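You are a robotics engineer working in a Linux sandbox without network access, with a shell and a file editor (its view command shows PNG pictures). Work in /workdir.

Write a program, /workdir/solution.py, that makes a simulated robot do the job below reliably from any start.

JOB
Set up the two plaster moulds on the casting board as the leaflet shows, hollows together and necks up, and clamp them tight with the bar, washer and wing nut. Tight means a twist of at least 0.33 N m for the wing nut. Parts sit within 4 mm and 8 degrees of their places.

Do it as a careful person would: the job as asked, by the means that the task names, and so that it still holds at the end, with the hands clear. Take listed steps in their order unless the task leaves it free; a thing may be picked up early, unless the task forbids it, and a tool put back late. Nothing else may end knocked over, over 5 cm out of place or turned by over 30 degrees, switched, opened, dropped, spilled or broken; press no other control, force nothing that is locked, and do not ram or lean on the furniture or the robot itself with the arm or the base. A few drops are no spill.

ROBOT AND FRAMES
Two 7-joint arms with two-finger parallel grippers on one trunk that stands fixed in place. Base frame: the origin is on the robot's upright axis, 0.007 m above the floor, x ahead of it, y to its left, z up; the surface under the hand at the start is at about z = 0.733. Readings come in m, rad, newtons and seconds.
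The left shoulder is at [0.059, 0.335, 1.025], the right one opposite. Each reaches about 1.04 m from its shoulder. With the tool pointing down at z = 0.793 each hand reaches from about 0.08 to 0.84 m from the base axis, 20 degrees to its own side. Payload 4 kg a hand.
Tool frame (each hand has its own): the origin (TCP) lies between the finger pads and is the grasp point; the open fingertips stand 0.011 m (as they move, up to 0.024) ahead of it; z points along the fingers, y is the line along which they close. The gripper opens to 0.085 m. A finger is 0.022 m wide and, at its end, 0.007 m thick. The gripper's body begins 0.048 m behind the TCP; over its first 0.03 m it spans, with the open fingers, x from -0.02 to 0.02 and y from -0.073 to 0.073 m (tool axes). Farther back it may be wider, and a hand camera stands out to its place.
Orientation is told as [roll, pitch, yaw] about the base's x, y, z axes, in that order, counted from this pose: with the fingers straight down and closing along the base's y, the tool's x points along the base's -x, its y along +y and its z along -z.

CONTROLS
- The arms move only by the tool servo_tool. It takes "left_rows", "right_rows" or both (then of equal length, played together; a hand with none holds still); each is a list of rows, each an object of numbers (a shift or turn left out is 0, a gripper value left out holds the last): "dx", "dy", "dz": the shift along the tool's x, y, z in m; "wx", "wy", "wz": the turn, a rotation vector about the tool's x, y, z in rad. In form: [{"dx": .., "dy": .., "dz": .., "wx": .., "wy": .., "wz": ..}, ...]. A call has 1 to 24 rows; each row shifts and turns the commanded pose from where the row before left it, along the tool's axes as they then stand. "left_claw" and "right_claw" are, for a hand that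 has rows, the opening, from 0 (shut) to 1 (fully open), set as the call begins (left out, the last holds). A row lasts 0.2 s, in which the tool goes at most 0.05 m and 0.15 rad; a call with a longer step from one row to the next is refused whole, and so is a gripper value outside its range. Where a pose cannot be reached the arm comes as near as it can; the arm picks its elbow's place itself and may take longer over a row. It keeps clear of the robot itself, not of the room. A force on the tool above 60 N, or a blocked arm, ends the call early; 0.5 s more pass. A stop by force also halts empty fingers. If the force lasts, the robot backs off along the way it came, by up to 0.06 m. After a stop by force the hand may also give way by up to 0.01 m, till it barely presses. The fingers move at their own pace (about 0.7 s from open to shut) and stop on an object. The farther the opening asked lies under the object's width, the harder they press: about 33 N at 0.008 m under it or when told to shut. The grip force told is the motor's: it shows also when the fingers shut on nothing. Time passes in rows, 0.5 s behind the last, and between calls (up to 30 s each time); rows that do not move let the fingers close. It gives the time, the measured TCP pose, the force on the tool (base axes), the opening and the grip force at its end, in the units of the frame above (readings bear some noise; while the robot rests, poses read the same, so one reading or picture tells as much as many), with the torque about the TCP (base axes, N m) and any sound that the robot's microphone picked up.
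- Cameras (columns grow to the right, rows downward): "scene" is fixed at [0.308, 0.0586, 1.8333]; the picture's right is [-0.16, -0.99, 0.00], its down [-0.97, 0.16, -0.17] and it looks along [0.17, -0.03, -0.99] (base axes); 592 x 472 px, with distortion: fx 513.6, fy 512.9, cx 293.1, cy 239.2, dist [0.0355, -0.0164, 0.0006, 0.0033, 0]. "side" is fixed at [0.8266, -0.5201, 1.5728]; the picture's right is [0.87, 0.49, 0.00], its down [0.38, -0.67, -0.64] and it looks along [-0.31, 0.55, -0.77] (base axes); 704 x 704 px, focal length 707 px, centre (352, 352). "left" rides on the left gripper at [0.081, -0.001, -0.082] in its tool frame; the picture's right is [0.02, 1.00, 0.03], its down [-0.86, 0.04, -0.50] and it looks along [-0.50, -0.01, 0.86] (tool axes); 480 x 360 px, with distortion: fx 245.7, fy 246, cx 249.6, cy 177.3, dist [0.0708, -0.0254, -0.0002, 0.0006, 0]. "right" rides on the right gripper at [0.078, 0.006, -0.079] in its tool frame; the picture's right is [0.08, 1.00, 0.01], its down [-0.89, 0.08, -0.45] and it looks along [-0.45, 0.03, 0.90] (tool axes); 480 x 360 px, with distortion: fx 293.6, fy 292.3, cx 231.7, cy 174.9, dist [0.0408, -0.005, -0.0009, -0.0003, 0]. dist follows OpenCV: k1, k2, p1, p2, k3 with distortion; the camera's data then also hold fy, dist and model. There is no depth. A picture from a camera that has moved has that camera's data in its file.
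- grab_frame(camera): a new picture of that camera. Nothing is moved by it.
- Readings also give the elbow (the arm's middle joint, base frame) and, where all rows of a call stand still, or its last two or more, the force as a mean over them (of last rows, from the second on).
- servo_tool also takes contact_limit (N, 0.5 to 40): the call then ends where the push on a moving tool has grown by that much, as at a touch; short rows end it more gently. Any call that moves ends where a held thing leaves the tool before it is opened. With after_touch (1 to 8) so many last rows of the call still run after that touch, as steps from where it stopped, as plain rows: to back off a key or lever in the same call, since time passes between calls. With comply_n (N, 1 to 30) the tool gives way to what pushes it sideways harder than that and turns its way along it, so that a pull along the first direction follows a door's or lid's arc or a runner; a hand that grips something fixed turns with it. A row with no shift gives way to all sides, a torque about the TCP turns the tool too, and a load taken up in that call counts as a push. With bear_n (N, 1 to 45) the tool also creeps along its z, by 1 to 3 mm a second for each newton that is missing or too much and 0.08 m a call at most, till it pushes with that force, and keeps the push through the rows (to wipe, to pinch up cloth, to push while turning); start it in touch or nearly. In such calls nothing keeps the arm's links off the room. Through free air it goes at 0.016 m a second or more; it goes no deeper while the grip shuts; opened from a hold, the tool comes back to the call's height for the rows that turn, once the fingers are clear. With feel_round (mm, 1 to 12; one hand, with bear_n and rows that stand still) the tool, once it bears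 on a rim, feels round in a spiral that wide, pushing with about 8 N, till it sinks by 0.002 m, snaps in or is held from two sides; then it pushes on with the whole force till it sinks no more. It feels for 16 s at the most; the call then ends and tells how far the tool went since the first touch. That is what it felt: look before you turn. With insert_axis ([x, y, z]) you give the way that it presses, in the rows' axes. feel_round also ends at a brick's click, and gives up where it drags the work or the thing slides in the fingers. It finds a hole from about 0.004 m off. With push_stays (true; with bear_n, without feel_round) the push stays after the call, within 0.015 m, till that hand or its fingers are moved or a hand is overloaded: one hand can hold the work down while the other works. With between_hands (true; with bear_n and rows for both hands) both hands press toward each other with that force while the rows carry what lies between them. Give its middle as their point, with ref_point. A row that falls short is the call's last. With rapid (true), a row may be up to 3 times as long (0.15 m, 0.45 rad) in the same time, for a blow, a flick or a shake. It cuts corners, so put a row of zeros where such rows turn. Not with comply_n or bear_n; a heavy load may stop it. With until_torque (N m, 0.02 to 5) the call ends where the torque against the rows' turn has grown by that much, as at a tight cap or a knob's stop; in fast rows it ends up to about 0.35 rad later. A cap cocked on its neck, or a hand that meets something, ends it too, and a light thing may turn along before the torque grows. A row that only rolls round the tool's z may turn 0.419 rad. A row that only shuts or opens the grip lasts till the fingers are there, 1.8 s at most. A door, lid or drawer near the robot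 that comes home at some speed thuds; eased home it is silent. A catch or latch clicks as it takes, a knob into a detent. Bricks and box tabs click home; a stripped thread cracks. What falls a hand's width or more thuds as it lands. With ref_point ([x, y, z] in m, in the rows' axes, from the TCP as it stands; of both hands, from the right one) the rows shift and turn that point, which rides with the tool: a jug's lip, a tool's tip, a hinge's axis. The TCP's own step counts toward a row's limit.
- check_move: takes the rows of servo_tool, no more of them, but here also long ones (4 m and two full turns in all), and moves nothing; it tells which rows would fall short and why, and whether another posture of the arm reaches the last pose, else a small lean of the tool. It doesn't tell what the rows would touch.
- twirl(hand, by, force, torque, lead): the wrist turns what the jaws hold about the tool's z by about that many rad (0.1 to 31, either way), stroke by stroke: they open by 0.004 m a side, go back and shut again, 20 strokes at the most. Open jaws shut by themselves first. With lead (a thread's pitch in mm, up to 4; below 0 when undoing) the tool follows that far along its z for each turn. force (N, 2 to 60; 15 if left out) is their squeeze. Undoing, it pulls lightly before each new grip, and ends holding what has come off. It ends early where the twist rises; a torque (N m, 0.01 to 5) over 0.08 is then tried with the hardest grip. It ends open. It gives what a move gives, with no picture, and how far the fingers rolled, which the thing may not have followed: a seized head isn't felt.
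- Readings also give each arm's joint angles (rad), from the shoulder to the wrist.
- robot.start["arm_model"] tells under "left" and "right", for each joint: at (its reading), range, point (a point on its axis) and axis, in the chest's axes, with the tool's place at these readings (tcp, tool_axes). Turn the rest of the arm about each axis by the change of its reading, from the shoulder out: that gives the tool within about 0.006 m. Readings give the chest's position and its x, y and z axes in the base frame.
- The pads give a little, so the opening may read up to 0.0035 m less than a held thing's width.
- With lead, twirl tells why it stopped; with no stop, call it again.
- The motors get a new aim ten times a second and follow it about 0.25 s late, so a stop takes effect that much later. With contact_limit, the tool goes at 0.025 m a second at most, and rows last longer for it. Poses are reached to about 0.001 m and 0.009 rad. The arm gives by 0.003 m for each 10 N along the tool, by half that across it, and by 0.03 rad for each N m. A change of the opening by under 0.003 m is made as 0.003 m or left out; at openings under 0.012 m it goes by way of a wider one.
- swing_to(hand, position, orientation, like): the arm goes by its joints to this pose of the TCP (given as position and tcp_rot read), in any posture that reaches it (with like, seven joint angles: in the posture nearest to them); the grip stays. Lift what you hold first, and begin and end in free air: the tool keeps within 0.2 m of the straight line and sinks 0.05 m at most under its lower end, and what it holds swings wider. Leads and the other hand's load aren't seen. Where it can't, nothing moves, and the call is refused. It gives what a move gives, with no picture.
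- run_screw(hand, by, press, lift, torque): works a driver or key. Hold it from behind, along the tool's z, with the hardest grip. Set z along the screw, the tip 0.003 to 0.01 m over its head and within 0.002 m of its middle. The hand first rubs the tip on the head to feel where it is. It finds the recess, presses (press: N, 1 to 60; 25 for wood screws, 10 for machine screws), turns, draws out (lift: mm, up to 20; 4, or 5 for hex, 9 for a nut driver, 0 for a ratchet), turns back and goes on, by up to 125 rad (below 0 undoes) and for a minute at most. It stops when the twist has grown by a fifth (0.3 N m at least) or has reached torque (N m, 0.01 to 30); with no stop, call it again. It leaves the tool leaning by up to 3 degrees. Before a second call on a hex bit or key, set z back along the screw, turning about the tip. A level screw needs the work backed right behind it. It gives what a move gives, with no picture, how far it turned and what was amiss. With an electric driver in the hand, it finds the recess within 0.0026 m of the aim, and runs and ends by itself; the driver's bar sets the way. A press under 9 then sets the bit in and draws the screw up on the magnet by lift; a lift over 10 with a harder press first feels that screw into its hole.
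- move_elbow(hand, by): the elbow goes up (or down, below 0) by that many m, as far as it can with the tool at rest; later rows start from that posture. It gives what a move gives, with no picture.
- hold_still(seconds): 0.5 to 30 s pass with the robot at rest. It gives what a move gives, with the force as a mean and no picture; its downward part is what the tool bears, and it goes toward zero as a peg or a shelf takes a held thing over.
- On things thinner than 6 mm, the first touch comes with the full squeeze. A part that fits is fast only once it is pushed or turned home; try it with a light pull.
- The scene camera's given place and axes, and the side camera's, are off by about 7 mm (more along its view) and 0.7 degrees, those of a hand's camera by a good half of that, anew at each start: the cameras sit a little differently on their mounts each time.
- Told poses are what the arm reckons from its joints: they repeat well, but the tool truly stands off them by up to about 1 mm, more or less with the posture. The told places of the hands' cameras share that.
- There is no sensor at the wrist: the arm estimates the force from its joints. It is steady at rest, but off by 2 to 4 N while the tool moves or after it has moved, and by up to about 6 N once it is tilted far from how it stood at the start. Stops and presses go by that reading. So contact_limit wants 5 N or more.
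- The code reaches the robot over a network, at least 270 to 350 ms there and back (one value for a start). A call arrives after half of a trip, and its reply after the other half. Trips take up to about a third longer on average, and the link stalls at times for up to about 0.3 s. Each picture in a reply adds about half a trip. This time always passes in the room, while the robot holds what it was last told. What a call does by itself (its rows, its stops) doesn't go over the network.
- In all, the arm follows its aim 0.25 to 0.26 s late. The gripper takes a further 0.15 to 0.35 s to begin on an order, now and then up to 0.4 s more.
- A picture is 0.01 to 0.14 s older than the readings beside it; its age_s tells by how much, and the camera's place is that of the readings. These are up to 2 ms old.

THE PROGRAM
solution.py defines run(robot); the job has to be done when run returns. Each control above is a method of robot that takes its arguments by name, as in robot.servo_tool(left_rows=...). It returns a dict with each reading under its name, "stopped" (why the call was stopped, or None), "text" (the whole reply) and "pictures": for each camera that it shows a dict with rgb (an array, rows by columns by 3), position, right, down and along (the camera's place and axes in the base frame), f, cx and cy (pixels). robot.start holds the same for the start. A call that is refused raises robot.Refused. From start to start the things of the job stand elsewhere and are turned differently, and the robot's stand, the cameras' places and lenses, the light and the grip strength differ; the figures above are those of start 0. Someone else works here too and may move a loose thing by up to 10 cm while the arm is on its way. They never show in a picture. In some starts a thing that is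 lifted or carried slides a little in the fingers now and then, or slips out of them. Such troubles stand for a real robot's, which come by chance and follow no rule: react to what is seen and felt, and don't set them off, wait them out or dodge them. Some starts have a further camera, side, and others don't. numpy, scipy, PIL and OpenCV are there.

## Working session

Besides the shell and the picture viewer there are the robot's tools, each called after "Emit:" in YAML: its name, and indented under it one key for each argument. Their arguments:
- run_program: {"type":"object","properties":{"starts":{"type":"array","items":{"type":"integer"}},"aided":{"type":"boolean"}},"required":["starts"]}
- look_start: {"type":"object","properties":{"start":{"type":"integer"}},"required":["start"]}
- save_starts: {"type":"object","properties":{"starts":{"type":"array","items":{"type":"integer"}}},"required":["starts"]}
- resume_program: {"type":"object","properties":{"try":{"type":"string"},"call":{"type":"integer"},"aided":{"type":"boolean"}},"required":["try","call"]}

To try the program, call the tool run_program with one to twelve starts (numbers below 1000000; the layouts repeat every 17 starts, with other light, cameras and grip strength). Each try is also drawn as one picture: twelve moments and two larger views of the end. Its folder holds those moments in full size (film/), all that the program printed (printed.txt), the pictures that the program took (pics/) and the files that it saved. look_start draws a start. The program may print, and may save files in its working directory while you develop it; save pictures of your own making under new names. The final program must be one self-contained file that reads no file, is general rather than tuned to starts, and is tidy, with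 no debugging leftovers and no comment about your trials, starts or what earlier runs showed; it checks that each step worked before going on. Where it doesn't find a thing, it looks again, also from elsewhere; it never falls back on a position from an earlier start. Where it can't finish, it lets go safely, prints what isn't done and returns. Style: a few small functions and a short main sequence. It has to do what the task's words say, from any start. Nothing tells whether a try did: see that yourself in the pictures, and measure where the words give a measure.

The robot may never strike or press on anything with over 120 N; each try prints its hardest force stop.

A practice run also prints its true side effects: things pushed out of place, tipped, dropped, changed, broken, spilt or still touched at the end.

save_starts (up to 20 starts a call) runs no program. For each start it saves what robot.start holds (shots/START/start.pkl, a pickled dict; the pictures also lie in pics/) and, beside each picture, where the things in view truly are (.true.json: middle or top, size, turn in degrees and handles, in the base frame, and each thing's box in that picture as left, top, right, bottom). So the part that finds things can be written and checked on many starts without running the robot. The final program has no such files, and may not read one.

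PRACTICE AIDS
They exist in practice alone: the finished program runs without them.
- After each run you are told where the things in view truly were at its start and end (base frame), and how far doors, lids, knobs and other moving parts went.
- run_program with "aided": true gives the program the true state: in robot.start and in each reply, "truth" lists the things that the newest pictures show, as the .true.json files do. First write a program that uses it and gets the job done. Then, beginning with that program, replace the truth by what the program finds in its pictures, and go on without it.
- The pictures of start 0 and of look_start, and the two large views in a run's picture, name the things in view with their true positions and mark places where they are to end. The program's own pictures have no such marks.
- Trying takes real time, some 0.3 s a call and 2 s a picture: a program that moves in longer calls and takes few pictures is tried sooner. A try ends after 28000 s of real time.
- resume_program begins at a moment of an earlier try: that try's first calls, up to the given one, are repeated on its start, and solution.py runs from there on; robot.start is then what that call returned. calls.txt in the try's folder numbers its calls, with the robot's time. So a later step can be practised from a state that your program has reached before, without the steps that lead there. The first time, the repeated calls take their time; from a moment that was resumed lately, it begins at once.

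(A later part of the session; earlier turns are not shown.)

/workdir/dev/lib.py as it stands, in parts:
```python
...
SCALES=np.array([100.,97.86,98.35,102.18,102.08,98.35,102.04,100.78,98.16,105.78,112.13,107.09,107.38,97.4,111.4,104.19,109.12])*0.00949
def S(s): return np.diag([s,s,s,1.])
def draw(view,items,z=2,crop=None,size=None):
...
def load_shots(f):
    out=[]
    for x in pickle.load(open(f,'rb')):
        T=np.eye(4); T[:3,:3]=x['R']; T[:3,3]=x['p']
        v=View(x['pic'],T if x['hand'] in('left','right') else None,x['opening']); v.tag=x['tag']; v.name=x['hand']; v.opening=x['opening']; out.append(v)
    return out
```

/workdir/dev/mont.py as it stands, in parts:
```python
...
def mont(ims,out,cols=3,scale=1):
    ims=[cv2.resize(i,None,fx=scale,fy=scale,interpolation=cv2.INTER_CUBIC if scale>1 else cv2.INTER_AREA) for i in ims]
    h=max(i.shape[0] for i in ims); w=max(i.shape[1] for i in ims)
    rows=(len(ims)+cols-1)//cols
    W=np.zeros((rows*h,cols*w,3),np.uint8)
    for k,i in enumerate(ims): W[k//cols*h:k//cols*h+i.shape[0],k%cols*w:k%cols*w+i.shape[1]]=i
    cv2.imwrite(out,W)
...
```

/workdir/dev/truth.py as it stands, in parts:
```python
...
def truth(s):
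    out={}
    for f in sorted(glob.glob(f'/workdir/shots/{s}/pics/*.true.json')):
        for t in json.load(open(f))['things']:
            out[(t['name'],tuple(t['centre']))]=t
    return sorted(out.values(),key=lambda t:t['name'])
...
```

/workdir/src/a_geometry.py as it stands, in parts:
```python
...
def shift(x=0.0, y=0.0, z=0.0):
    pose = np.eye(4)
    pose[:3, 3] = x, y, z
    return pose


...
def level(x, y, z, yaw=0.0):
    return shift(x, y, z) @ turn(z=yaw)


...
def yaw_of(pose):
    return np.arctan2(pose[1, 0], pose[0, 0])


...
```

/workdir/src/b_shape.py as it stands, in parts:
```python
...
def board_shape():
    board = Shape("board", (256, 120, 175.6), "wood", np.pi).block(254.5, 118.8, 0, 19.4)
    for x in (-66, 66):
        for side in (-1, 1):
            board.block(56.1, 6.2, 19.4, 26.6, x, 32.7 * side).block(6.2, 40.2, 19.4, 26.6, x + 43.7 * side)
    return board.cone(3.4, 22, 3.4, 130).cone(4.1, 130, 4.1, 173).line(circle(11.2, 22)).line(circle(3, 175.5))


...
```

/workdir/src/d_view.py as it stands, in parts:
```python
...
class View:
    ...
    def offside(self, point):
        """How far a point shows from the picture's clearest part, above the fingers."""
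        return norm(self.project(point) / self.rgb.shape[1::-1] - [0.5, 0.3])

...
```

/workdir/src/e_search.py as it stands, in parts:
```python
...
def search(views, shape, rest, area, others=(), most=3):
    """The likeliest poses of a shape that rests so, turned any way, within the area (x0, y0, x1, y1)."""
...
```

```bash
cd /workdir && cat src/a_geometry.py src/b_shape.py src/d_view.py
```

```text
"""Sets up two plaster moulds on the casting board and clamps them with bar, washer and wing nut.

Things are found by fitting their edges to the pictures of the hand cameras. A pose is a 4 x 4 matrix in the
base frame; a part's own frame has its origin in the middle of its underside.
"""
import itertools

import cv2
import numpy as np
from scipy.spatial.transform import Rotation

MM = 1e-3
UP = np.array([0.0, 0.0, 1.0])


# ---------------------------------------------------------------- poses

def shift(x=0.0, y=0.0, z=0.0):
    pose = np.eye(4)
    pose[:3, 3] = x, y, z
    return pose


def turn(x=0.0, y=0.0, z=0.0):
    pose = np.eye(4)
    pose[:3, :3] = cv2.Rodrigues(np.array([x, y, z], float))[0]
    return pose


def nudge(six):
    return shift(*six[:3]) @ turn(*six[3:6])


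def level(x, y, z, yaw=0.0):
    return shift(x, y, z) @ turn(z=yaw)


def inv(pose):
    return np.linalg.inv(pose)


def apply(pose, points):
    return np.asarray(points) @ pose[:3, :3].T + pose[:3, 3]


def rotvec(pose):
    return Rotation.from_matrix(pose[:3, :3]).as_rotvec()


def yaw_of(pose):
    return np.arctan2(pose[1, 0], pose[0, 0])


def norm(vectors):
    return np.linalg.norm(vectors, axis=-1)


def unit(vectors):
    return vectors / np.maximum(norm(vectors), 1e-12)[..., None]


def wrap(angle):
    return (angle + np.pi) % (2 * np.pi) - np.pi


# ---------------------------------------------------------------- shapes

class Shape:
    """Points on a thing's edges, with the faces that meet there, and boxes that fill it. Drawn in mm."""

    def __init__(self, name, size, stuff, period):
        self.name, self.stuff = name, stuff
        self.size = np.array(size) * MM
        self.period = period                # the smallest turn about z that leaves it looking the same
        self.edges = np.zeros((0, 4, 3))    # point, direction, two face normals
        self.smooth = np.zeros(0, bool)     # edges that show in outline only
        self.boxes = np.zeros((0, 2, 3))

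    def edge(self, a, b, face1, face2, smooth=False):
        count = int(np.ceil(norm(b - a) / max(1.5, self.size.max() / MM / 45)))
        rows = [[(a + (b - a) * (i + 0.5) / count) * MM, unit(b - a), face1, face2] for i in range(count)]
        self.edges = np.concatenate([self.edges, rows])
        self.smooth = np.append(self.smooth, [smooth] * count)

    def wall(self, feet, heads, rounded=False):
        """A wall between two outlines, with the material on their left."""
        faces = unit(np.cross(feet[1:] - feet[:-1], heads[:-1] - feet[:-1]))
        lid = np.round(unit(heads.mean(0) - feet.mean(0)))
        for i, face in enumerate(faces):
            self.edge(heads[i], heads[i + 1], face, lid)
            self.edge(feet[i], feet[i + 1], face, -lid)
            if i or np.allclose(feet[0], feet[-1]):
                self.edge(feet[i], heads[i], face, faces[i - 1], rounded)
        return self

    def line(self, outline, face=UP):
        for a, b in zip(outline, outline[1:]):
            self.edge(a, b, face, face)
        return self

    def fill(self, length, width, low, high, x=0.0, y=0.0):
        box = [[x - length / 2, y - width / 2, low], [x + length / 2, y + width / 2, high]]
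        self.boxes = np.concatenate([self.boxes, np.array([box]) * MM])
        return self

    def block(self, length, width, low, high, x=0.0, y=0.0):
        self.wall(rectangle(length, width, low, x, y), rectangle(length, width, high, x, y))
        return self.fill(length, width, low, high, x, y)

    def cone(self, radius, low, top_radius, high):
        for a, b in ((1.84, 0.76), (1.4, 1.4), (0.76, 1.84)):
            self.fill(a * top_radius, b * top_radius, low, high)
        return self.wall(circle(radius, low), circle(top_radius, high), rounded=True)

    def without(self, where):
        keep = ~where(*(self.edges[:, 0].T / MM))
        self.edges, self.smooth = self.edges[keep], self.smooth[keep]
        return self

    def rescale(self, factor):
        self.size, self.boxes = self.size * factor, self.boxes * factor
        self.edges[:, 0] *= factor


def rectangle(length, width, z, x=0.0, y=0.0):
    corners = np.array([[-1, -1, 0], [1, -1, 0], [1, 1, 0], [-1, 1, 0], [-1, -1, 0]])
    return corners * [length / 2, width / 2, 0] + [x, y, z]


def circle(radius, z, x=0.0, share=1.0):
    angles = np.linspace(-np.pi, np.pi, int(24 * share) + 1) * share
    return np.column_stack([x + radius * np.cos(angles), radius * np.sin(angles), z + 0 * angles])


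def board_shape():
    board = Shape("board", (256, 120, 175.6), "wood", np.pi).block(254.5, 118.8, 0, 19.4)
    for x in (-66, 66):
        for side in (-1, 1):
            board.block(56.1, 6.2, 19.4, 26.6, x, 32.7 * side).block(6.2, 40.2, 19.4, 26.6, x + 43.7 * side)
    return board.cone(3.4, 22, 3.4, 130).cone(4.1, 130, 4.1, 173).line(circle(11.2, 22)).line(circle(3, 175.5))


def foot_shape():
    foot = Shape("foot", (76, 54, 25), "plaster", np.pi).wall(rectangle(76, 54, 0), rectangle(76, 54, 25))
    foot.fill(76, 54, 0, 15).line(rectangle(64.2, 42.3, 25)).line(circle(11, 15.6))
    for side in (-1, 1):
        foot.fill(76, 5.8, 15, 25, y=24.1 * side).fill(5.8, 54, 15, 25, x=35.1 * side)
    return foot


def half_shape():
    """The hollow faces -x."""
    half = Shape("half", (38, 54, 85.3), "plaster", 2 * np.pi).block(38.1, 54.2, 9.4, 75.7)
    half.wall(rectangle(29.3, 36.6, 0, -4.4), rectangle(31.8, 41.5, 9.4, -3.15))
    half.wall(rectangle(31.8, 41.5, 75.7, -3.15), rectangle(29.3, 36.6, 85.3, -4.4)).fill(29.3, 36.6, 0, 85.3, -4.4)
    half.without(lambda x, y, z: (x < -19) & (np.abs(y) < np.where(z > 85, 8, np.where(z < 0.1, 12, 20.5))))
    return half.line(circle(7.9, 85.3, -19, 0.5)).line(circle(12, 0, -19, 0.5), -UP)


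def collar_shape():
    collar = Shape("collar", (76, 54, 34.8), "plaster", np.pi).block(76, 54, 0, 25).cone(12.5, 25, 11.1, 34.8)
    return collar.line(circle(7.7, 34.8)).line(rectangle(64.2, 42.3, 0), -UP)


def bar_shape():
    bar = Shape("bar", (196, 42, 14), "wood", np.pi).block(196.1, 42.2, 0, 13.8)
    for z, face in ((13.8, UP), (0, -UP)):
        bar.line(circle(4.55, z), face).line(circle(13.5, z, -66), face).line(circle(13.5, z, 66), face)
    return bar


def washer_shape():
    return Shape("washer", (28, 28, 9), "black", 0.0).cone(14, 0, 14, 8.8).line(circle(4.5, 8.2))


def nut_shape():
    """The wings spread along y."""
    nut = Shape("nut", (19, 45.4, 23.7), "steel", np.pi).cone(9.5, 0, 7.7, 12)
    nut.line(circle(4.2, 0), -UP).line(circle(4.2, 12))
    wing = np.array([[0, 8.8, 2.5], [0, 11.3, 2.5], [0, 22.7, 13], [0, 22, 21], [0, 20.5, 23], [0, 18, 23.7],
                     [0, 12.5, 21.8], [0, 7.3, 12]])
    for outline, y in ((wing, 1), (wing[::-1] * [1, -1, 1], -1)):
        nut.wall(outline - [2, 0, 0], outline + [2, 0, 0], rounded=True)
        nut.fill(4, 9, 13, 21.5, y=17.2 * y).fill(4, 8.5, 8.5, 15, y=13.3 * y).fill(4, 6, 4, 12, y=9.8 * y)
    return nut


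def leaflet_shape():
    """Its origin is the middle of its front edge, from which it leans back along +x."""
    leaflet = Shape("leaflet", (193, 420, 120), "paper", 2 * np.pi)
    for k in range(1, 27):
        leaflet.fill(193 - 5.1 * k, 419, 10 * k - 10, 10 * k, x=96.5 + 2.55 * k)
    return leaflet.line(np.array([[61, 210, 121.0], [0, 210, 1], [0, -210, 1], [61, -210, 121]]))


# ---------------------------------------------------------------- fitting shapes to pictures

class View:
    """One picture, with its camera's pose and the boxes of the hand that shows in it."""

    def __init__(self, picture, tool=None, opening=0.0, correction=None):
        self.rgb = np.asarray(picture["rgb"])
        self.told = np.eye(4)
        axes = np.column_stack([picture["right"], picture["down"], picture["along"]])
        self.told[:3, :3] = Rotation.from_matrix(axes).as_matrix()
        self.told[:3, 3] = picture["position"]
        self.pose = self.told if correction is None else self.told @ correction
        self.focal = np.array([picture["f"], picture.get("fy", picture["f"])])
        self.centre = np.array([picture["cx"], picture["cy"]]) - 0.5
        self.dist = np.array(picture.get("dist", np.zeros(5)), float)
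        self.tone = cv2.GaussianBlur(np.log(self.rgb.astype(np.float32) + 30), (0, 0), 0.7)
        self.tool, self.maps = tool, {}
        self.hand = [] if tool is None else [(hand_boxes(opening, 2.5 * MM)[:-2], tool)]

    def pixels(self, points):
        """Where points given in the camera's frame show."""
        flat = points[..., :2] / np.maximum(points[..., 2:], 1e-3)
        flat = np.clip(flat, -1.5, 1.5)
        x, y = flat[..., 0], flat[..., 1]
        k1, k2, p1, p2 = self.dist[:4]
        r = x * x + y * y
        gain = 1 + k1 * r + k2 * r * r
        bent = [x * gain + 2 * p1 * x * y + p2 * (r + 2 * x * x), y * gain + p1 * (r + 2 * y * y) + 2 * p2 * x * y]
        return np.stack(bent, -1) * self.focal + self.centre

    def project(self, points):
        return self.pixels(apply(inv(self.pose), points))

    def on_plane(self, pixels, height):
        flat = (np.array(pixels, float).reshape(-1, 1, 2) - self.centre) / self.focal
        flat = cv2.undistortPoints(flat, np.eye(3), self.dist)[:, 0]
        rays = np.column_stack([flat, np.ones(len(flat))]) @ self.pose[:3, :3].T
        return self.pose[:3, 3] + rays * (height - self.pose[2, 3]) / np.minimum(rays[:, 2:], -1e-3)

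    def inside(self, pixels, margin=3):
        return np.all((pixels > margin) & (pixels < np.array(self.rgb.shape[1::-1]) - 1 - margin), axis=-1)

    def offside(self, point):
        """How far a point shows from the picture's clearest part, above the fingers."""
        return norm(self.project(point) / self.rgb.shape[1::-1] - [0.5, 0.3])

    def covered(self, points, others=()):
        eye = self.pose[:3, 3]
        return np.any([hidden(apply(inv(pose), eye), apply(inv(pose), points), boxes)
                       for boxes, pose in [*self.hand, *others]], 0)

    def sample(self, pixels, image=None):
        pixels = pixels.astype(np.float32)
        return cv2.remap(self.tone if image is None else image, pixels[..., 0], pixels[..., 1], cv2.INTER_LINEAR,
                         borderMode=cv2.BORDER_REPLICATE)


def hand_boxes(opening, margin=0.0):
    """Fingertips, finger links, palm, wrist and camera, as boxes in the tool frame."""
    half, tip = opening / 2 / MM, tip_ahead(opening) / MM
    finger = [[[-11, half, tip - 38], [11, half + 8, tip]],
              [[-8, half + 6, tip - 38], [8, half + 14, tip - 10]],
              [[-14, half + 2, tip - 62], [14, half + 27, tip - 36]]]
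    mirrored = [[[a[0], -b[1], a[2]], [b[0], -a[1], b[2]]] for a, b in finger]
    body = [[[-20, -73, -110], [20, 73, -48]], [[-40, -45, -330], [40, 45, -72]],
            [[30, -22, -125], [103, 22, -72]], [[30, -50, -190], [85, 50, -125]]]
    return np.array(finger + mirrored + body, float) * MM + np.array([[-margin], [margin]])


def tip_ahead(opening):
    """How far the fingertips stand ahead of the TCP."""
    return np.sqrt(0.057 ** 2 - (opening / 2 - 0.005) ** 2) - 0.0325


def hidden(eye, points, boxes):
    """Which points lie behind one of the boxes, seen from the eye."""
    rays = (points - eye + 1e-12).T[:, None]
    a, b = (boxes[:, 0] + 0.1 * MM - eye).T[..., None] / rays, (boxes[:, 1] - 0.1 * MM - eye).T[..., None] / rays
    near, far = np.minimum(a, b), np.maximum(a, b)
    enter, leave = np.maximum(np.maximum(near[0], near[1]), near[2]), np.minimum(np.minimum(far[0], far[1]), far[2])
    return ((enter < leave) & (enter < 1) & (leave > 0)).any(0)


def visible_edges(view, shape, pose, others=(), every=1):
    """The edge points that the view shows, their pixels and normals, and how many a free view would show."""
    eye = apply(inv(pose), view.pose[:3, 3])
    edges, smooth = shape.edges[::every], shape.smooth[::every]
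    facing = np.einsum("nkj,nj->nk", edges[:, 2:], eye - edges[:, 0]) > 0
    edges = edges[np.where(smooth, facing[:, 0] != facing[:, 1], facing.any(1))]
    edges = edges[~hidden(eye, edges[:, 0], shape.boxes)]
    points = apply(pose, [edges[:, 0], edges[:, 0] + 0.1 * MM * edges[:, 1]])
    pixels, ahead = view.project(points)
    keep = view.inside(pixels) & ~view.covered(points[0], others)
    return edges[keep, 0], pixels[keep], unit(ahead - pixels)[keep, ::-1] * [1, -1], len(edges)


def edge_strength(view, pixels, normals, reach):
    """The picture's contrast across each edge, at every half pixel from -reach to reach."""
    steps = np.arange(-reach - 0.5, reach + 0.75, 0.5)
    line = pixels[:, None] + normals[:, None] * steps[:, None]
    along = (normals[:, ::-1] * [1, -1])[:, None]
    tone = sum(view.sample(line + k * along) for k in (-1, 0, 1)) / 3
    return norm(tone[:, 2:] - tone[:, :-2])


def match_edges(view, shape, pose, others, reach):
    """For each visible edge point: the point, the nearest clear edge in the picture, its normal, a weight."""
    points, pixels, normals, _ = visible_edges(view, shape, pose, others)
    if not len(points):
        return points, pixels, normals, np.zeros(0)
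    strength = edge_strength(view, pixels, normals, reach)
    left, middle, right = strength[:, :-2], strength[:, 1:-1], strength[:, 2:]
    steps = np.arange(-reach + 0.5, reach - 0.25, 0.5)
    peaks = middle * (middle >= left) * (middle > right)
    best = (np.arange(len(points)), np.argmax(peaks / (peaks + 0.2) * np.exp(-(steps / reach) ** 2), 1))
    bend = np.minimum(left[best] - 2 * middle[best] + right[best], -1e-6)
    offset = steps[best[1]] + np.clip(0.25 * (left[best] - right[best]) / bend, -0.25, 0.25)
    return points, pixels + normals * offset[:, None], normals, np.clip((peaks[best] - 0.02) / 0.12, 0, 1)


def fit(sightings, place, spread, reaches=(8, 5, 3, 2, 2), start=None):
    """Finds the numbers x that lay the shapes' edges on those in the pictures.

    A sighting is (view, shape, boxes that may hide it); place(x) gives each sighting's pose, and spread how far
    each number is expected to lie from zero. Returns x and, for each sighting, the share of its edges found.
    """
    spread = np.array(spread, float)
    x = np.zeros(len(spread)) if start is None else np.array(start, float)

    def misses(x):
        return [np.sum((view.project(apply(pose, points)) - found) * normals, 1)
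                for (view, _, _), pose, (points, found, normals, _) in zip(sightings, place(x), matches)]

    for reach in reaches:
        matches = [match_edges(view, shape, pose, others, reach)
                   for (view, shape, others), pose in zip(sightings, place(x))]
        clear = np.concatenate([match[3] for match in matches])
        miss = np.concatenate(misses(x))
        slopes = np.column_stack([(np.concatenate(misses(x + step)) - miss) / 1e-3 for step in np.diag(spread) * 1e-3])
        change = np.zeros(len(x))
        for width in (reach, reach / 2, reach / 4, reach / 4):
            weighted = slopes.T * (clear / (1 + ((miss + slopes @ change) / width) ** 2) ** 2)
            change = -np.linalg.solve(weighted @ slopes + np.eye(len(x)), weighted @ miss + x / spread)
        x += change * spread
    return x, [np.sum(np.sqrt(match[3]) * np.exp(-miss ** 2)) / max(len(miss), 20)
               for match, miss in zip(matches, misses(x))]
```

```bash
cd /workdir && cat src/e_search.py src/f_arm.py dev/lib.py dev/collect.py dev/t_board.py dev/mont.py dev/truth.py
```

```text
# ---------------------------------------------------------------- searching pictures

def stuff_map(view, stuff):
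    """How much each pixel looks like that material, from 0 to 1, judged against the dark table."""
    if stuff not in view.maps:
        rgb = cv2.GaussianBlur(view.rgb.astype(np.float32) + 4, (0, 0), 1.0)
        bright = rgb.mean(2) / np.percentile(rgb[:len(rgb) // 2].mean(2), 25)
        wood = np.clip((rgb[..., 0] / rgb[..., 2] - 1.25) / 0.25, 0, 1)
        pale = np.clip((rgb.min(2) / rgb.max(2) - 0.55) / 0.15, 0, 1)
        light = np.clip((bright - 1.25) / 0.35, 0, 1) * pale
        view.maps = {"wood": wood * np.clip((bright - 1) / 0.2, 0, 1), "plaster": light, "paper": light,
                     "steel": pale * np.clip((bright - 0.5) / 0.5, 0, 1), "black": np.clip((1.6 - bright) / 0.4, 0, 1)}
    return view.maps[stuff].astype(np.float32)


def line_response(across, along, noise):
    """How clearly there is an edge, from the squared contrasts across and along it."""
    return np.maximum(across - 2 * along, 0) / (across + along + noise ** 2)


def direction_maps(tone, noise):
    """How clearly an edge lies near each cell, for eight directions of its normal."""
    du, dv = (cv2.Sobel(tone, cv2.CV_32F, *order, scale=1 / 8) for order in ((1, 0), (0, 1)))
    squares = [np.sum((du * np.cos(a) + dv * np.sin(a)) ** 2, 2) for a in np.arange(8) * np.pi / 8]
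    maps = [line_response(squares[k], squares[k - 4], noise).astype(np.float32) for k in range(8)]
    return np.array([0.5 * (m + cv2.dilate(m, np.ones((3, 3)))) for m in maps])


def tile_scores(view, shape, poses, centre, cell, cells, others):
    """How well each pose fits the view when shifted by up to so many cells; None where the view can't tell."""
    middle = view.project(centre[None])
    if not view.inside(middle)[0] or view.covered(centre[None], others)[0]:
        return None
    half = cells + int(0.75 * norm(shape.size) / cell)
    fine = int(np.clip(np.ceil(cell * view.focal[0] / norm(centre - view.pose[:3, 3])), 1, 4))
    ticks = ((np.arange((2 * half + 1) * fine) + 0.5) / fine - half - 0.5) * cell
    pixels = view.project(centre + np.stack([*np.meshgrid(ticks, ticks), np.zeros((len(ticks),) * 2)], -1))
    tone, stuff = (cv2.resize(view.sample(pixels, image), (2 * half + 1,) * 2, interpolation=cv2.INTER_AREA)
                   for image in (view.tone, stuff_map(view, shape.stuff)))
    core = slice(half - cells, half + cells + 1)
    stuff = np.clip(cv2.GaussianBlur(stuff, (0, 0), shape.size[:2].min() / 4 / cell)[core, core] / 0.6, 0, 1)
    scores = np.zeros((len(poses), *stuff.shape))
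    if stuff.max() < 0.7:
        return scores
    windows = np.lib.stride_tricks.sliding_window_view(direction_maps(tone, 0.025), stuff.shape, axis=(1, 2))
    for score, pose in zip(scores, poses):
        _, pixels, normals, count = visible_edges(view, shape, pose, others, every=len(shape.edges) // 220 + 1)
        if len(pixels) > 0.3 * count:
            ground = view.on_plane([pixels, pixels + normals[:, ::-1] * [0.1, -0.1]], centre[2]).reshape(2, -1, 3)
            du, dv = (ground[1] - ground[0]).T[:2]
            u, v = np.clip(np.round((ground[0] - centre) / cell).astype(int) + half - cells, 0, 2 * (half - cells)).T[:2]
            direction = np.round(np.arctan2(du, -dv) / np.pi * 8).astype(int) % 8
            score += windows[direction, v, u].sum(0) / max(len(pixels), 0.6 * count)
    return scores * stuff


def search(views, shape, rest, area, others=(), most=3):
    """The likeliest poses of a shape that rests so, turned any way, within the area (x0, y0, x1, y1)."""
    cell = max(shape.size.max() / 40, 1.2 * MM)
    middle = apply(rest, [0, 0, shape.size[2] / 2])
    height = np.ptp(apply(rest, shape.edges[:, 0])[:, 2]) if shape.name != "board" else 0.03
    cells = int(np.clip((min(view.pose[2, 3] for view in views) - middle[2]) / height * 2.5, 5, 30))
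    period = shape.period if rest[2, 2] > 0.99 else 2 * np.pi
    turned = [turn(z=yaw) @ shift(*-middle) @ rest for yaw in np.arange(0, period or 0.1, np.pi / 20)]
    width = (2 * cells + 1) * cell
    xs, ys = ((a + b) / 2 + width * (np.arange(n) - (n - 1) / 2)
              for a, b in zip(area[:2], area[2:]) for n in [int(np.ceil((b - a) / width))])
    peaks = []
    for centre in (np.array([x, y, middle[2]]) for x in xs for y in ys):
        seen = (tile_scores(view, shape, [shift(*centre) @ pose for pose in turned], centre, cell, cells, others)
                for view in sorted(views, key=lambda view: view.offside(centre)))
        seen = list(itertools.islice((scores for scores in seen if scores is not None), 2))
        scores = np.mean(seen, 0) if seen else np.zeros((1, 1, 1))
        best = scores.max(0)
        for v, u in np.argwhere((best > 0.25) & (best == cv2.dilate(best, np.ones((9, 9))))):
            by_yaw = scores[:, max(v - 2, 0):v + 3, max(u - 2, 0):u + 3].max((1, 2))
            tops = (by_yaw >= np.maximum(np.roll(by_yaw, 1), np.roll(by_yaw, -1))) & (by_yaw > 0.85 * best[v, u])
            spot = shift(*centre) @ shift((u - cells) * cell, (v - cells) * cell)
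            peaks += [(by_yaw[k], spot @ turned[k]) for k in np.flatnonzero(tops)]
    found = []
    for _, pose in sorted(peaks, key=lambda peak: -peak[0]):
        if len(found) < most and all(apart(shape, pose, other) > 5 * cell for other in found):
            found.append(pose)
    return found


def apart(shape, pose, other):
    """About how far the points of a shape move between two poses."""
    change = inv(pose) @ other
    spin = yaw_of(change)
    spin = np.round(spin / shape.period) * shape.period if shape.period else spin
    middle = [0, 0, shape.size[2] / 2]
    return norm(apply(change, middle) - middle) + norm(rotvec(change @ turn(z=-spin))) * shape.size[:2].max() / 2


def likeness(views, shape, pose, others=()):
    """From 0 to 1, how well the views bear out that the shape lies there; None where they don't show the place."""
    total = weight = 0.0
    for view in views:
        _, pixels, normals, count = visible_edges(view, shape, pose, others)
        if len(pixels) > 0.3 * count:
            across, along = (edge_strength(view, pixels, way, 0.5).max(1) ** 2
                             for way in (normals, normals[:, ::-1] * [1, -1]))
            inner = (pixels + pixels.mean(0)) / 2
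            stuff = min(view.sample(inner[None], stuff_map(view, shape.stuff)).mean() / 0.6, 1)
            share = (len(pixels) / count) ** 2
            total += share * stuff * line_response(across, along, 0.025).mean()
            weight += share
    return total / max(weight, 0.4) if weight else None


def settle(views, shape, pose, others=(), rise=0.5 * MM, reaches=(5, 3, 2, 2)):
    """Refines a pose on the table."""
    def place(x):
        return [shift(*(pose[:3, 3] + x[:3])) @ turn(z=x[3]) @ shift(*-pose[:3, 3]) @ pose] * len(views)

    spread = [0.01, 0.01, rise, 0.2 if shape.period else 1e-4]
    return place(fit([(view, shape, others) for view in views], place, spread, reaches)[0])[0]


# ---------------------------------------------------------------- the arms

DOWN = np.diag([-1.0, 1.0, -1.0, 1.0])
UPPER_ARM, FOREARM, HAND = 0.4208, 0.3143, 0.3095


class Arm:
    def __init__(self, robot, name):
        self.robot, self.name = robot, name
        self.side = 1 if name == "left" else -1
        self.shoulder = np.add(robot.start["chest position"], robot.start["arm_model"][name]["point"][1])
        self.correction = np.eye(4)
        self.read(robot.start)

    def read(self, reply):
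        """Takes in a reply's readings; the commanded pose is taken to be the measured one."""
        self.pose = shift(*reply[self.name + "_position"])
        self.pose[:3, :3] = Rotation.from_euler("xyz", reply[self.name + "_tcp_rot"]).as_matrix() @ DOWN[:3, :3]
        self.aim = self.pose.copy()
        self.opening = reply[self.name + "_opening"]
        self.joints = reply[self.name + "_joint angles"]
        self.reply = reply

    def call(self, control, **arguments):
        self.read(getattr(self.robot, control)(hand=self.name, **arguments))

    def posture(self, pose):
        """Rough joint angles for the pose, with the elbow up."""
        wrist = apply(pose, [0, 0, -HAND]) - self.shoulder
        span, way = min(norm(wrist), UPPER_ARM + FOREARM - 1e-6), unit(wrist)
        along = (UPPER_ARM ** 2 - FOREARM ** 2 + span ** 2) / (2 * span)
        upper = along * way + np.sqrt(max(UPPER_ARM ** 2 - along ** 2, 0)) * unit(UP - way * way[2])
        fore, upper = unit(span * way - upper), unit(upper)
        x, y, z = fore @ pose[:3, :3]
        return [-self.side * np.arctan2(way[1], way[0]), np.arctan2(upper[:2] @ unit(way[:2]), upper[2]), 0.0,
                np.arccos(upper @ fore), 0.0, np.arccos(z), -self.side * np.arctan2(y, x)]

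    def reaches(self, pose):
        joints = self.posture(pose)
        return 0.48 < joints[3] < 2.45 and 0.2 < joints[5] < 1.9

    def leaned(self, pose):
        """The pose, tilted about the TCP as little as brings it within reach."""
        axis = unit(np.cross(UP, pose[:3, 3] - self.shoulder)) @ pose[:3, :3]
        tilted = (pose @ turn(*(axis * angle)) for angle in sorted(np.linspace(-0.7, 0.7, 57), key=abs))
        return next((other for other in tilted if self.reaches(other)), pose)

    def swing(self, goal):
        """Goes to the goal by the joints, ending with the elbow up."""
        angles = Rotation.from_matrix((goal @ DOWN)[:3, :3]).as_euler("xyz")
        self.call("swing_to", position=goal[:3, 3].tolist(), orientation=angles.tolist(),
                  like=np.clip(self.posture(goal), -3, 3).tolist())

    def move(self, goal, step=0.04, swing=0.145, opening=None, **options):
        """Moves in a straight line; tells whether it got there without a stop."""
        way, spin = goal[:3, 3] - self.aim[:3, 3], rotvec(inv(self.aim) @ goal)
        count = int(max(norm(way) / step, norm(spin) / swing)) + 1
        poses = [shift(*(way * t)) @ self.aim @ turn(*(spin * t)) for t in np.linspace(0, 1, count + 1)]
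        steps = [inv(a) @ b for a, b in zip(poses, poses[1:])]
        rows = [dict(zip(("dx", "dy", "dz", "wx", "wy", "wz"), map(float, [*s[:3, 3], *rotvec(s)]))) for s in steps]
        if opening is not None:
            options[self.name + "_claw"] = float(np.clip(opening / 0.085, 0, 1))
        for first in range(0, len(rows), 24):
            self.read(self.robot.servo_tool(**{self.name + "_rows": rows[first:first + 24]}, **options))
            if self.reply["stopped"]:
                return False
        miss = inv(self.pose) @ goal
        arrived = norm(miss[:3, 3]) < 3 * MM and norm(rotvec(miss)) < 0.03
        if arrived:
            self.aim = self.pose @ nudge(0.5 * np.concatenate([miss[:3, 3], rotvec(miss)]))
        return arrived

    def grip(self, opening):
        self.move(self.aim, opening=opening)

    def look(self):
        picture = self.robot.grab_frame(camera=self.name)["pictures"][self.name]
        return View(picture, self.pose, self.opening, self.correction)


import glob,sys,pickle,time
sys.path.insert(0,'/workdir/dev')
exec(''.join(open(f).read() for f in sorted(glob.glob('/workdir/src/*.py'))))
from mont import mont
from truth import truth
np.set_printoptions(precision=2,suppress=True,linewidth=200)
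SCALES=np.array([100.,97.86,98.35,102.18,102.08,98.35,102.04,100.78,98.16,105.78,112.13,107.09,107.38,97.4,111.4,104.19,109.12])*0.00949
def S(s): return np.diag([s,s,s,1.])
def draw(view,items,z=2,crop=None,size=None):
    im=cv2.resize(np.ascontiguousarray(view.rgb[:,:,::-1]),None,fx=z,fy=z,interpolation=cv2.INTER_CUBIC); allp=[]
    for k,(shape,pose,*o) in enumerate(items):
        _,px,_,_=visible_edges(view,shape,pose,o[0] if o else ())
        for u in (px+0.5)*z-0.5: cv2.circle(im,tuple(np.round(u).astype(int)),1 if z>2 else 0,[(0,255,0),(0,0,255),(255,0,255),(255,200,0)][k%4],-1)
        allp.append(px)
    if crop and len(allp[0]):
        p=allp[0]*z; c=(p.max(0)+p.min(0))/2; r=int((p.max(0)-p.min(0)).max()+crop*z)
        im=cv2.resize(cv2.getRectSubPix(im,(r,r),tuple(c)),(size,size),interpolation=cv2.INTER_AREA)
    return im
def load_shots(f):
    out=[]
    for x in pickle.load(open(f,'rb')):
        T=np.eye(4); T[:3,:3]=x['R']; T[:3,3]=x['p']
        v=View(x['pic'],T if x['hand'] in('left','right') else None,x['opening']); v.tag=x['tag']; v.name=x['hand']; v.opening=x['opening']; out.append(v)
    return out
import pickle
def run(robot):
    np.set_printoptions(precision=3,suppress=True,linewidth=200)
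    A=[Arm(robot,h) for h in ('left','right')]; shots=[]; T={}
    def note(tr):
        for t in tr: T[(t['name'],round(t['centre'][0]*25),round(t['centre'][1]*25))]=t
    note(robot.start['truth'])
    def shot(a,tag):
        r=robot.grab_frame(camera=a.name); note(r['truth']); shots.append(dict(hand=a.name,p=a.pose[:3,3],R=a.pose[:3,:3],pic=r['pictures'][a.name],tag=tag,opening=a.opening,truth=r['truth']))
    def go(a,P):
        if not a.move(a.leaned(P)): print('MISS',a.name,P[:3,3],a.pose[:3,3],a.joints,[l for l in a.reply['text'].split('\n') if 'reach' in l],a.reply['stopped'])
    def sw(a,P):
        t0=a.reply['t']; q0=np.array(a.joints)
        try: a.swing(a.leaned(P))
        except robot.Refused as e: print('REFUSED',a.name,P[:3,3],e)
        d=np.array(a.joints)-a.posture(a.leaned(P))
        log.write(f"{a.name} {P[:3,3]} dt {a.reply['t']-t0:.1f} dq {abs(q0-a.joints).max():.2f} err {(a.pose-P)[:3,3]*1000} {d} {a.reply['stopped']}\n")
    log=open('log.txt','w')
    def up(a,z): go(a,shift(z=z-a.pose[2,3])@a.pose)
    for a in A:
        up(a,1.05); sw(a,level(.33,.42*a.side,1.05,.25*a.side)@DOWN); shot(a,'survey')
    for a in A:
        for x,y,w in ((.33,.13,0),(.57,.10,0),(.57,.42,.2)):
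            sw(a,level(x,y*a.side,1.05,w*a.side)@turn(y=-.15 if x>.5 else 0)@DOWN); shot(a,'survey')
        sw(a,level(.33,.55*a.side,1.05,1.0*a.side)@DOWN)
    B=[t for t in T.values() if t['name']=='casting board'][0]; z0=B['foot_top_z'][0]; c=np.array(B['centre'])
    things=list(T.values())
    for a in A:
        az=np.arctan2(c[1]-a.shoulder[1],c[0]-a.shoulder[0])
        for k,tilt in ((1.1,0.2),(np.pi,0.0),(5.2,0.2)):
            sw(a,level(c[0],c[1],z0+.235,az+k*a.side)@turn(y=tilt)@DOWN); shot(a,'calib')
        print(a.name,a.reply[a.name+'_elbow']); a.call('move_elbow',by=0.2); print(a.reply[a.name+'_elbow'],a.joints)
        done=set()
        for t in things:
            p=np.array(t['centre'])
            if t['name'] in done or t['name'] in('leaflet','casting board') or p[1]*a.side<0: continue
            done.add(t['name']); yaw=np.radians(t['yaw']+(90 if t['name']=='wing nut' else 0))
            if (np.cos(yaw)<0)==(p[0]>0.6): yaw+=np.pi
            sw(a,level(p[0],p[1],z0+.235,yaw)@DOWN); go(a,level(p[0],p[1],z0+.125,yaw)@DOWN); shot(a,t['name']); up(a,z0+.235)
        sw(a,level(.33,.55*a.side,1.05,2.0*a.side)@DOWN)
    pickle.dump(shots,open('shots.pkl','wb'))
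from lib import *
import os
def calibrate(views,board,pose):
    n=len(views)
    def place(x):
        for i,v in enumerate(views): v.pose=shift(*x[17+3*i:20+3*i])@v.told@nudge(x[5:11] if v.name=='left' else x[11:17])
        return [pose@level(*x[:4])@S(1+x[4])]*n
    x,q=fit([(v,board,()) for v in views],place,[.01,.01,.015,.1,.07]+([.003]*3+[.006]*3)*2+[.00015]*3*n,(14,10,8,6,4,3,2,2))
    place(x); return x,pose@level(*x[:4]),q
for f in sorted(glob.glob('/workdir/runs/00[67]*/shots.pkl')):
    s=int(f.split('start')[1].split('/')[0]); V=load_shots(f); T=truth(s%17); t0=time.time()
    SV=[v for v in V if v.tag=='survey']; board=board_shape(); leaf=leaflet_shape()
    c=search(SV,board,shift(z=.74),(.2,-.45,.8,.45),most=3)
    c=[settle(SV,board,p,rise=.02,reaches=(8,6,4,3)) for p in c]; L=[likeness(SV,board,p) or 0 for p in c]; P=c[np.argmax(L)]; t1=time.time()
    views=[v for v in V if v.tag=='calib']+[v for v in SV if v.offside(P[:3,3])<0.45]
    x,P,q=calibrate(views,board,P); t2=time.time()
    tb=[t for t in T if t['name']=='casting board'][0]
    print(s,np.array(L),'err',(P[:3,3]-[*tb['centre'][:2],tb['foot_top_z'][0]])*1000,'yaw %.1f'%((np.degrees(yaw_of(P))-tb['yaw']+90)%180-90),'scale err %.2f%%'%((1+x[4]-SCALES[s%17])*100),'q %.2f %.2f'%(min(q),np.mean(q)),len(q))
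    c=search(SV,leaf,shift(z=P[2,3]),(.5,-.4,1.,.4),most=4); c=[settle(SV,leaf,p,reaches=(10,8,5,3)) for p in c]; L=[likeness(SV,leaf,p) or 0 for p in c]; LP=c[np.argmax(L)]
    tl=[t for x_ in pickle.load(open(f,'rb')) for t in x_['truth'] if t['name']=='leaflet']
    print('    leaf',np.array(L),(apply(LP,[.0965,0,0])[:2]-tl[0]['centre'][:2])*1000 if tl else LP[:2,3],'%.1f %.1f %.1f'%(t1-t0,t2-t1,time.time()-t2))
    pickle.dump((x,P,LP),open(f'cal_{s}.pkl','wb'))
import sys,cv2,numpy as np
def mont(ims,out,cols=3,scale=1):
    ims=[cv2.resize(i,None,fx=scale,fy=scale,interpolation=cv2.INTER_CUBIC if scale>1 else cv2.INTER_AREA) for i in ims]
    h=max(i.shape[0] for i in ims); w=max(i.shape[1] for i in ims)
    rows=(len(ims)+cols-1)//cols
    W=np.zeros((rows*h,cols*w,3),np.uint8)
    for k,i in enumerate(ims): W[k//cols*h:k//cols*h+i.shape[0],k%cols*w:k%cols*w+i.shape[1]]=i
    cv2.imwrite(out,W)
if __name__=='__main__':
    mont([cv2.imread(f) for f in sys.argv[4:]],sys.argv[1],int(sys.argv[2]),float(sys.argv[3]))
import json,glob,sys
def truth(s):
    out={}
    for f in sorted(glob.glob(f'/workdir/shots/{s}/pics/*.true.json')):
        for t in json.load(open(f))['things']:
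            out[(t['name'],tuple(t['centre']))]=t
    return sorted(out.values(),key=lambda t:t['name'])
if __name__=='__main__':
    for s in sys.argv[1:]:
        print('start',s)
        for t in truth(s): print('  ',t['name'],t['centre'],t['size'],t['yaw'],t['tilt'],t['foot_top_z'],{k:v for k,v in t.items() if k not in('name','centre','size','yaw','tilt','foot_top_z','box')} or '')
```

```bash
cd /workdir/dev && cat > /tmp/v1.py <<'E'
import sys; sys.path.insert(0,'/workdir/dev')
from lib import *
V=load_shots('/workdir/runs/006_start1/shots.pkl')
mont([np.ascontiguousarray(v.rgb[:,:,::-1]) for v in V if v.tag in('survey','calib')],'/tmp/a.png',4,1)
E
python3 /tmp/v1.py
```

```text
(no output)
```

View /tmp/a.png

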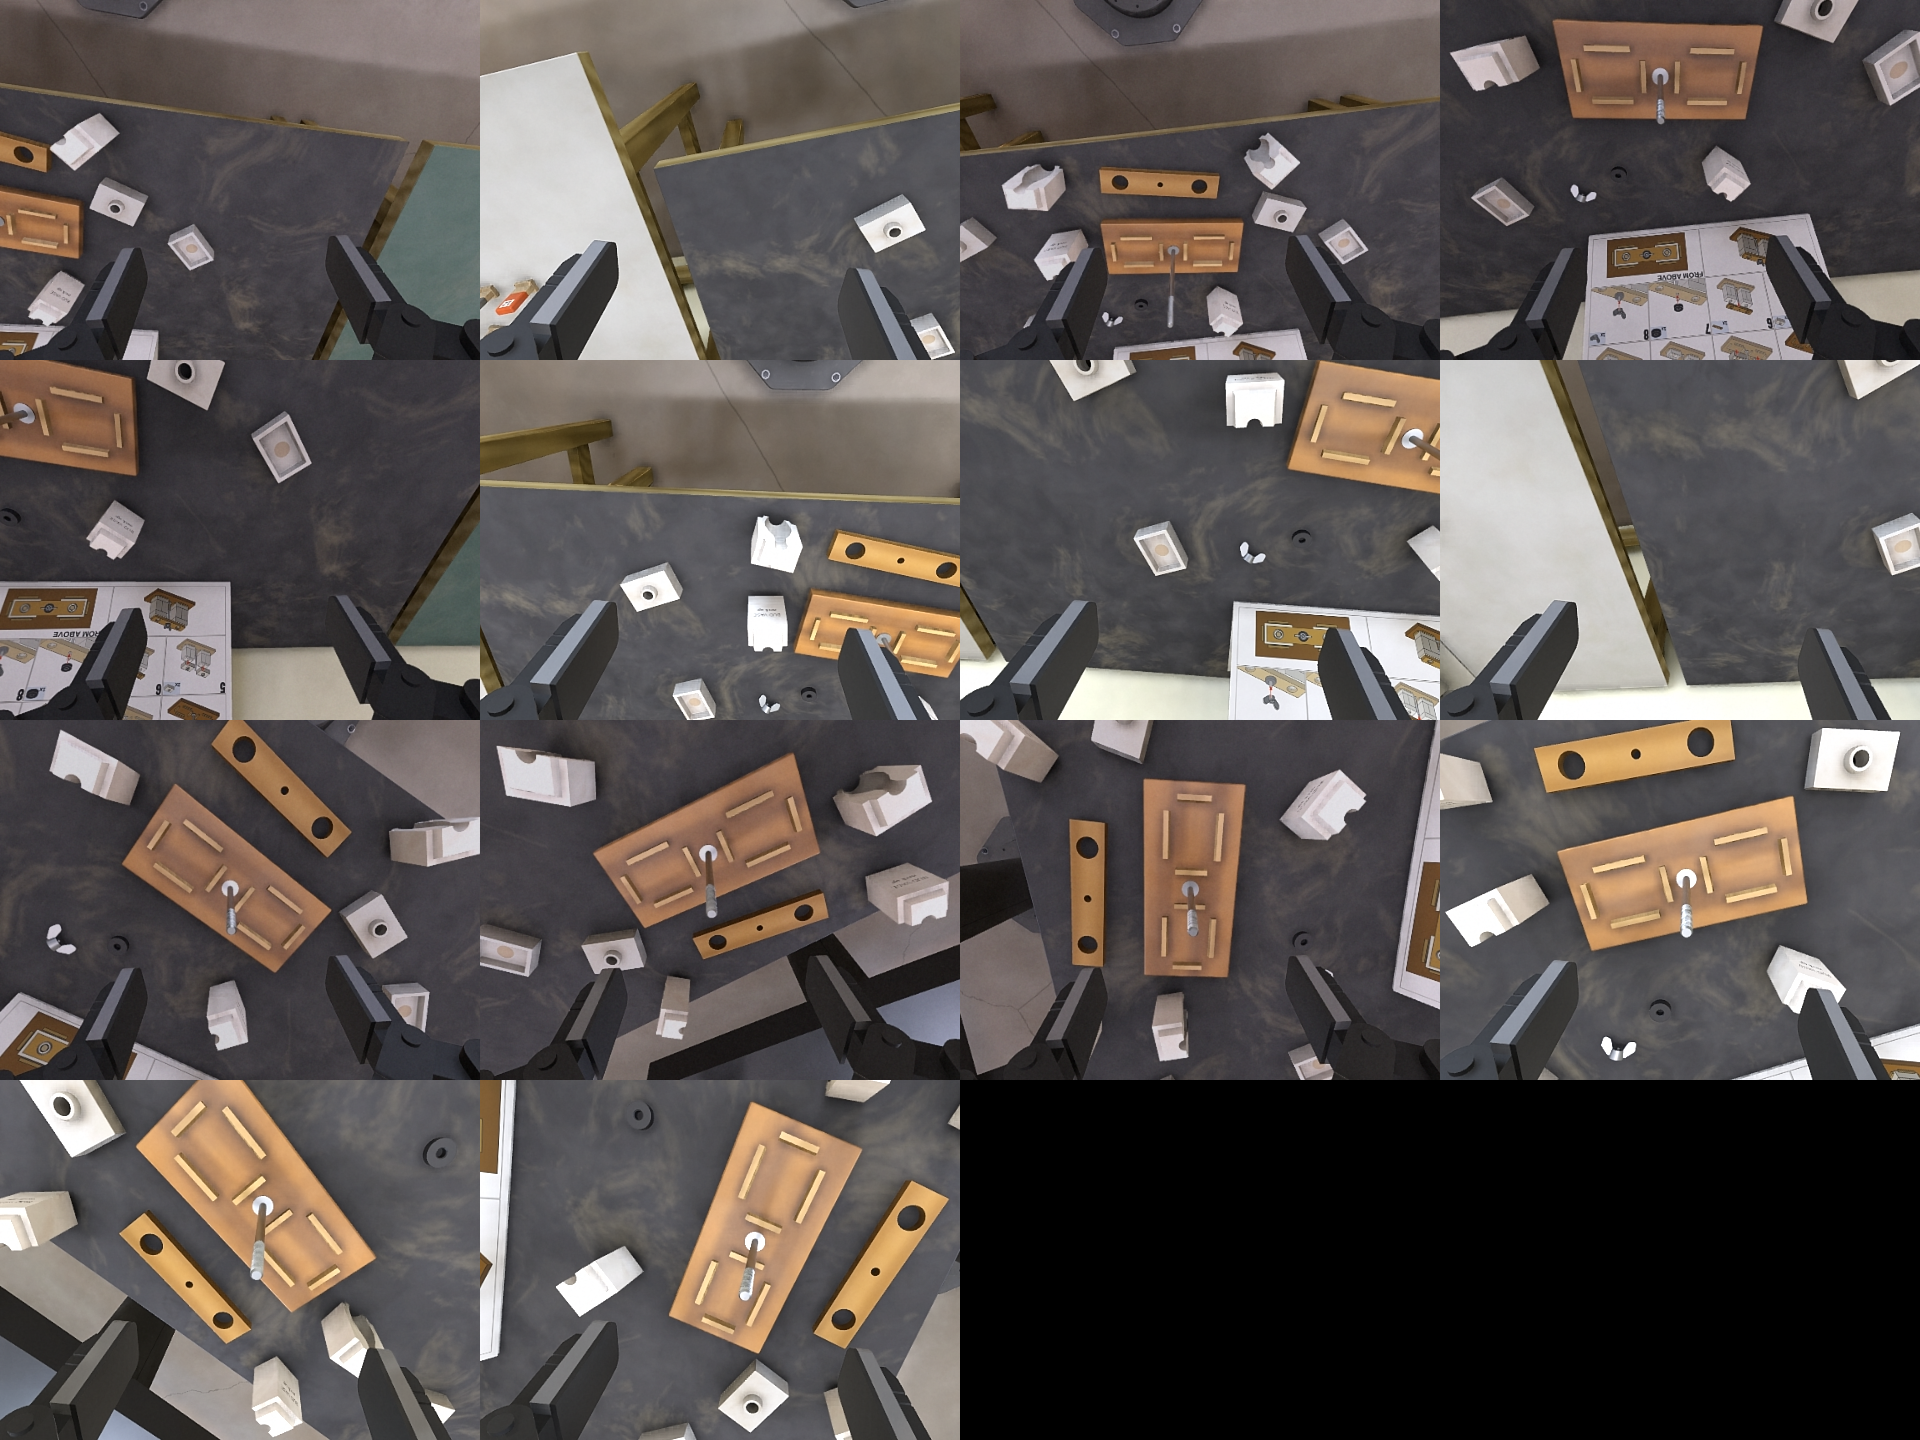

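View /workdir/start0/pics/000_side.png

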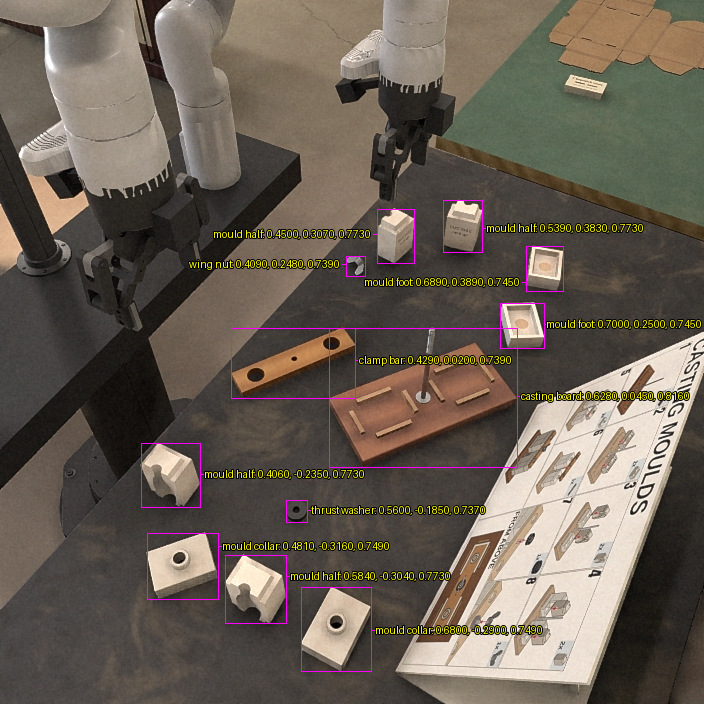

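```bash
cd /workdir/dev && cat > /tmp/v2.py <<'E'
import sys; sys.path.insert(0,'/workdir/dev')
from lib import *
ims=[]
for s,f in ((1,'006'),(3,'006'),(8,'007')):
    V=load_shots(f'/workdir/runs/{f}_start{s}/shots.pkl'); T=truth(s%17)
    SV=[v for v in V if v.tag=='survey']; board=board_shape()
    tb=[t for t in T if t['name']=='casting board'][0]
    P=level(*tb['centre'][:2],tb['foot_top_z'][0],np.radians(tb['yaw']))
    c=search(SV,board,shift(z=.74),(.2,-.45,.8,.45),most=3)
    print(P[:3,3],yaw_of(P),[(p[:3,3],yaw_of(p)) for p in c])
    for v in sorted(SV,key=lambda v:v.offside(P[:3,3]))[:2]:
        ims.append(draw(v,[(board,P@S(SCALES[s%17])),(board,c[0])],z=2))
mont(ims,'/tmp/a.png',2,1)
E
python3 /tmp/v2.py
```

```text
[0.56 0.09 0.75] -1.6406094968746698 [(array([0.57, 0.08, 0.74]), np.float64(1.5707963267948966)), (array([0.5 , 0.08, 0.74]), np.float64(1.5707963267948966)), (array([0.48, 0.03, 0.74]), np.float64(2.9845130209103035))]
[ 0.53 -0.08  0.74] -1.5882496193148399 [(array([ 0.49, -0.06,  0.74]), np.float64(1.5707963267948966)), (array([ 0.55, -0.06,  0.74]), np.float64(1.7278759594743862)), (array([ 0.75, -0.19,  0.74]), np.float64(1.7278759594743862))]
[0.54 0.1  0.75] -1.8151424220741028 [(array([0.5 , 0.09, 0.74]), np.float64(1.2566370614359172)), (array([0.57, 0.08, 0.74]), np.float64(1.2566370614359172)), (array([0.5 , 0.15, 0.74]), np.float64(1.413716694115407))]
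```

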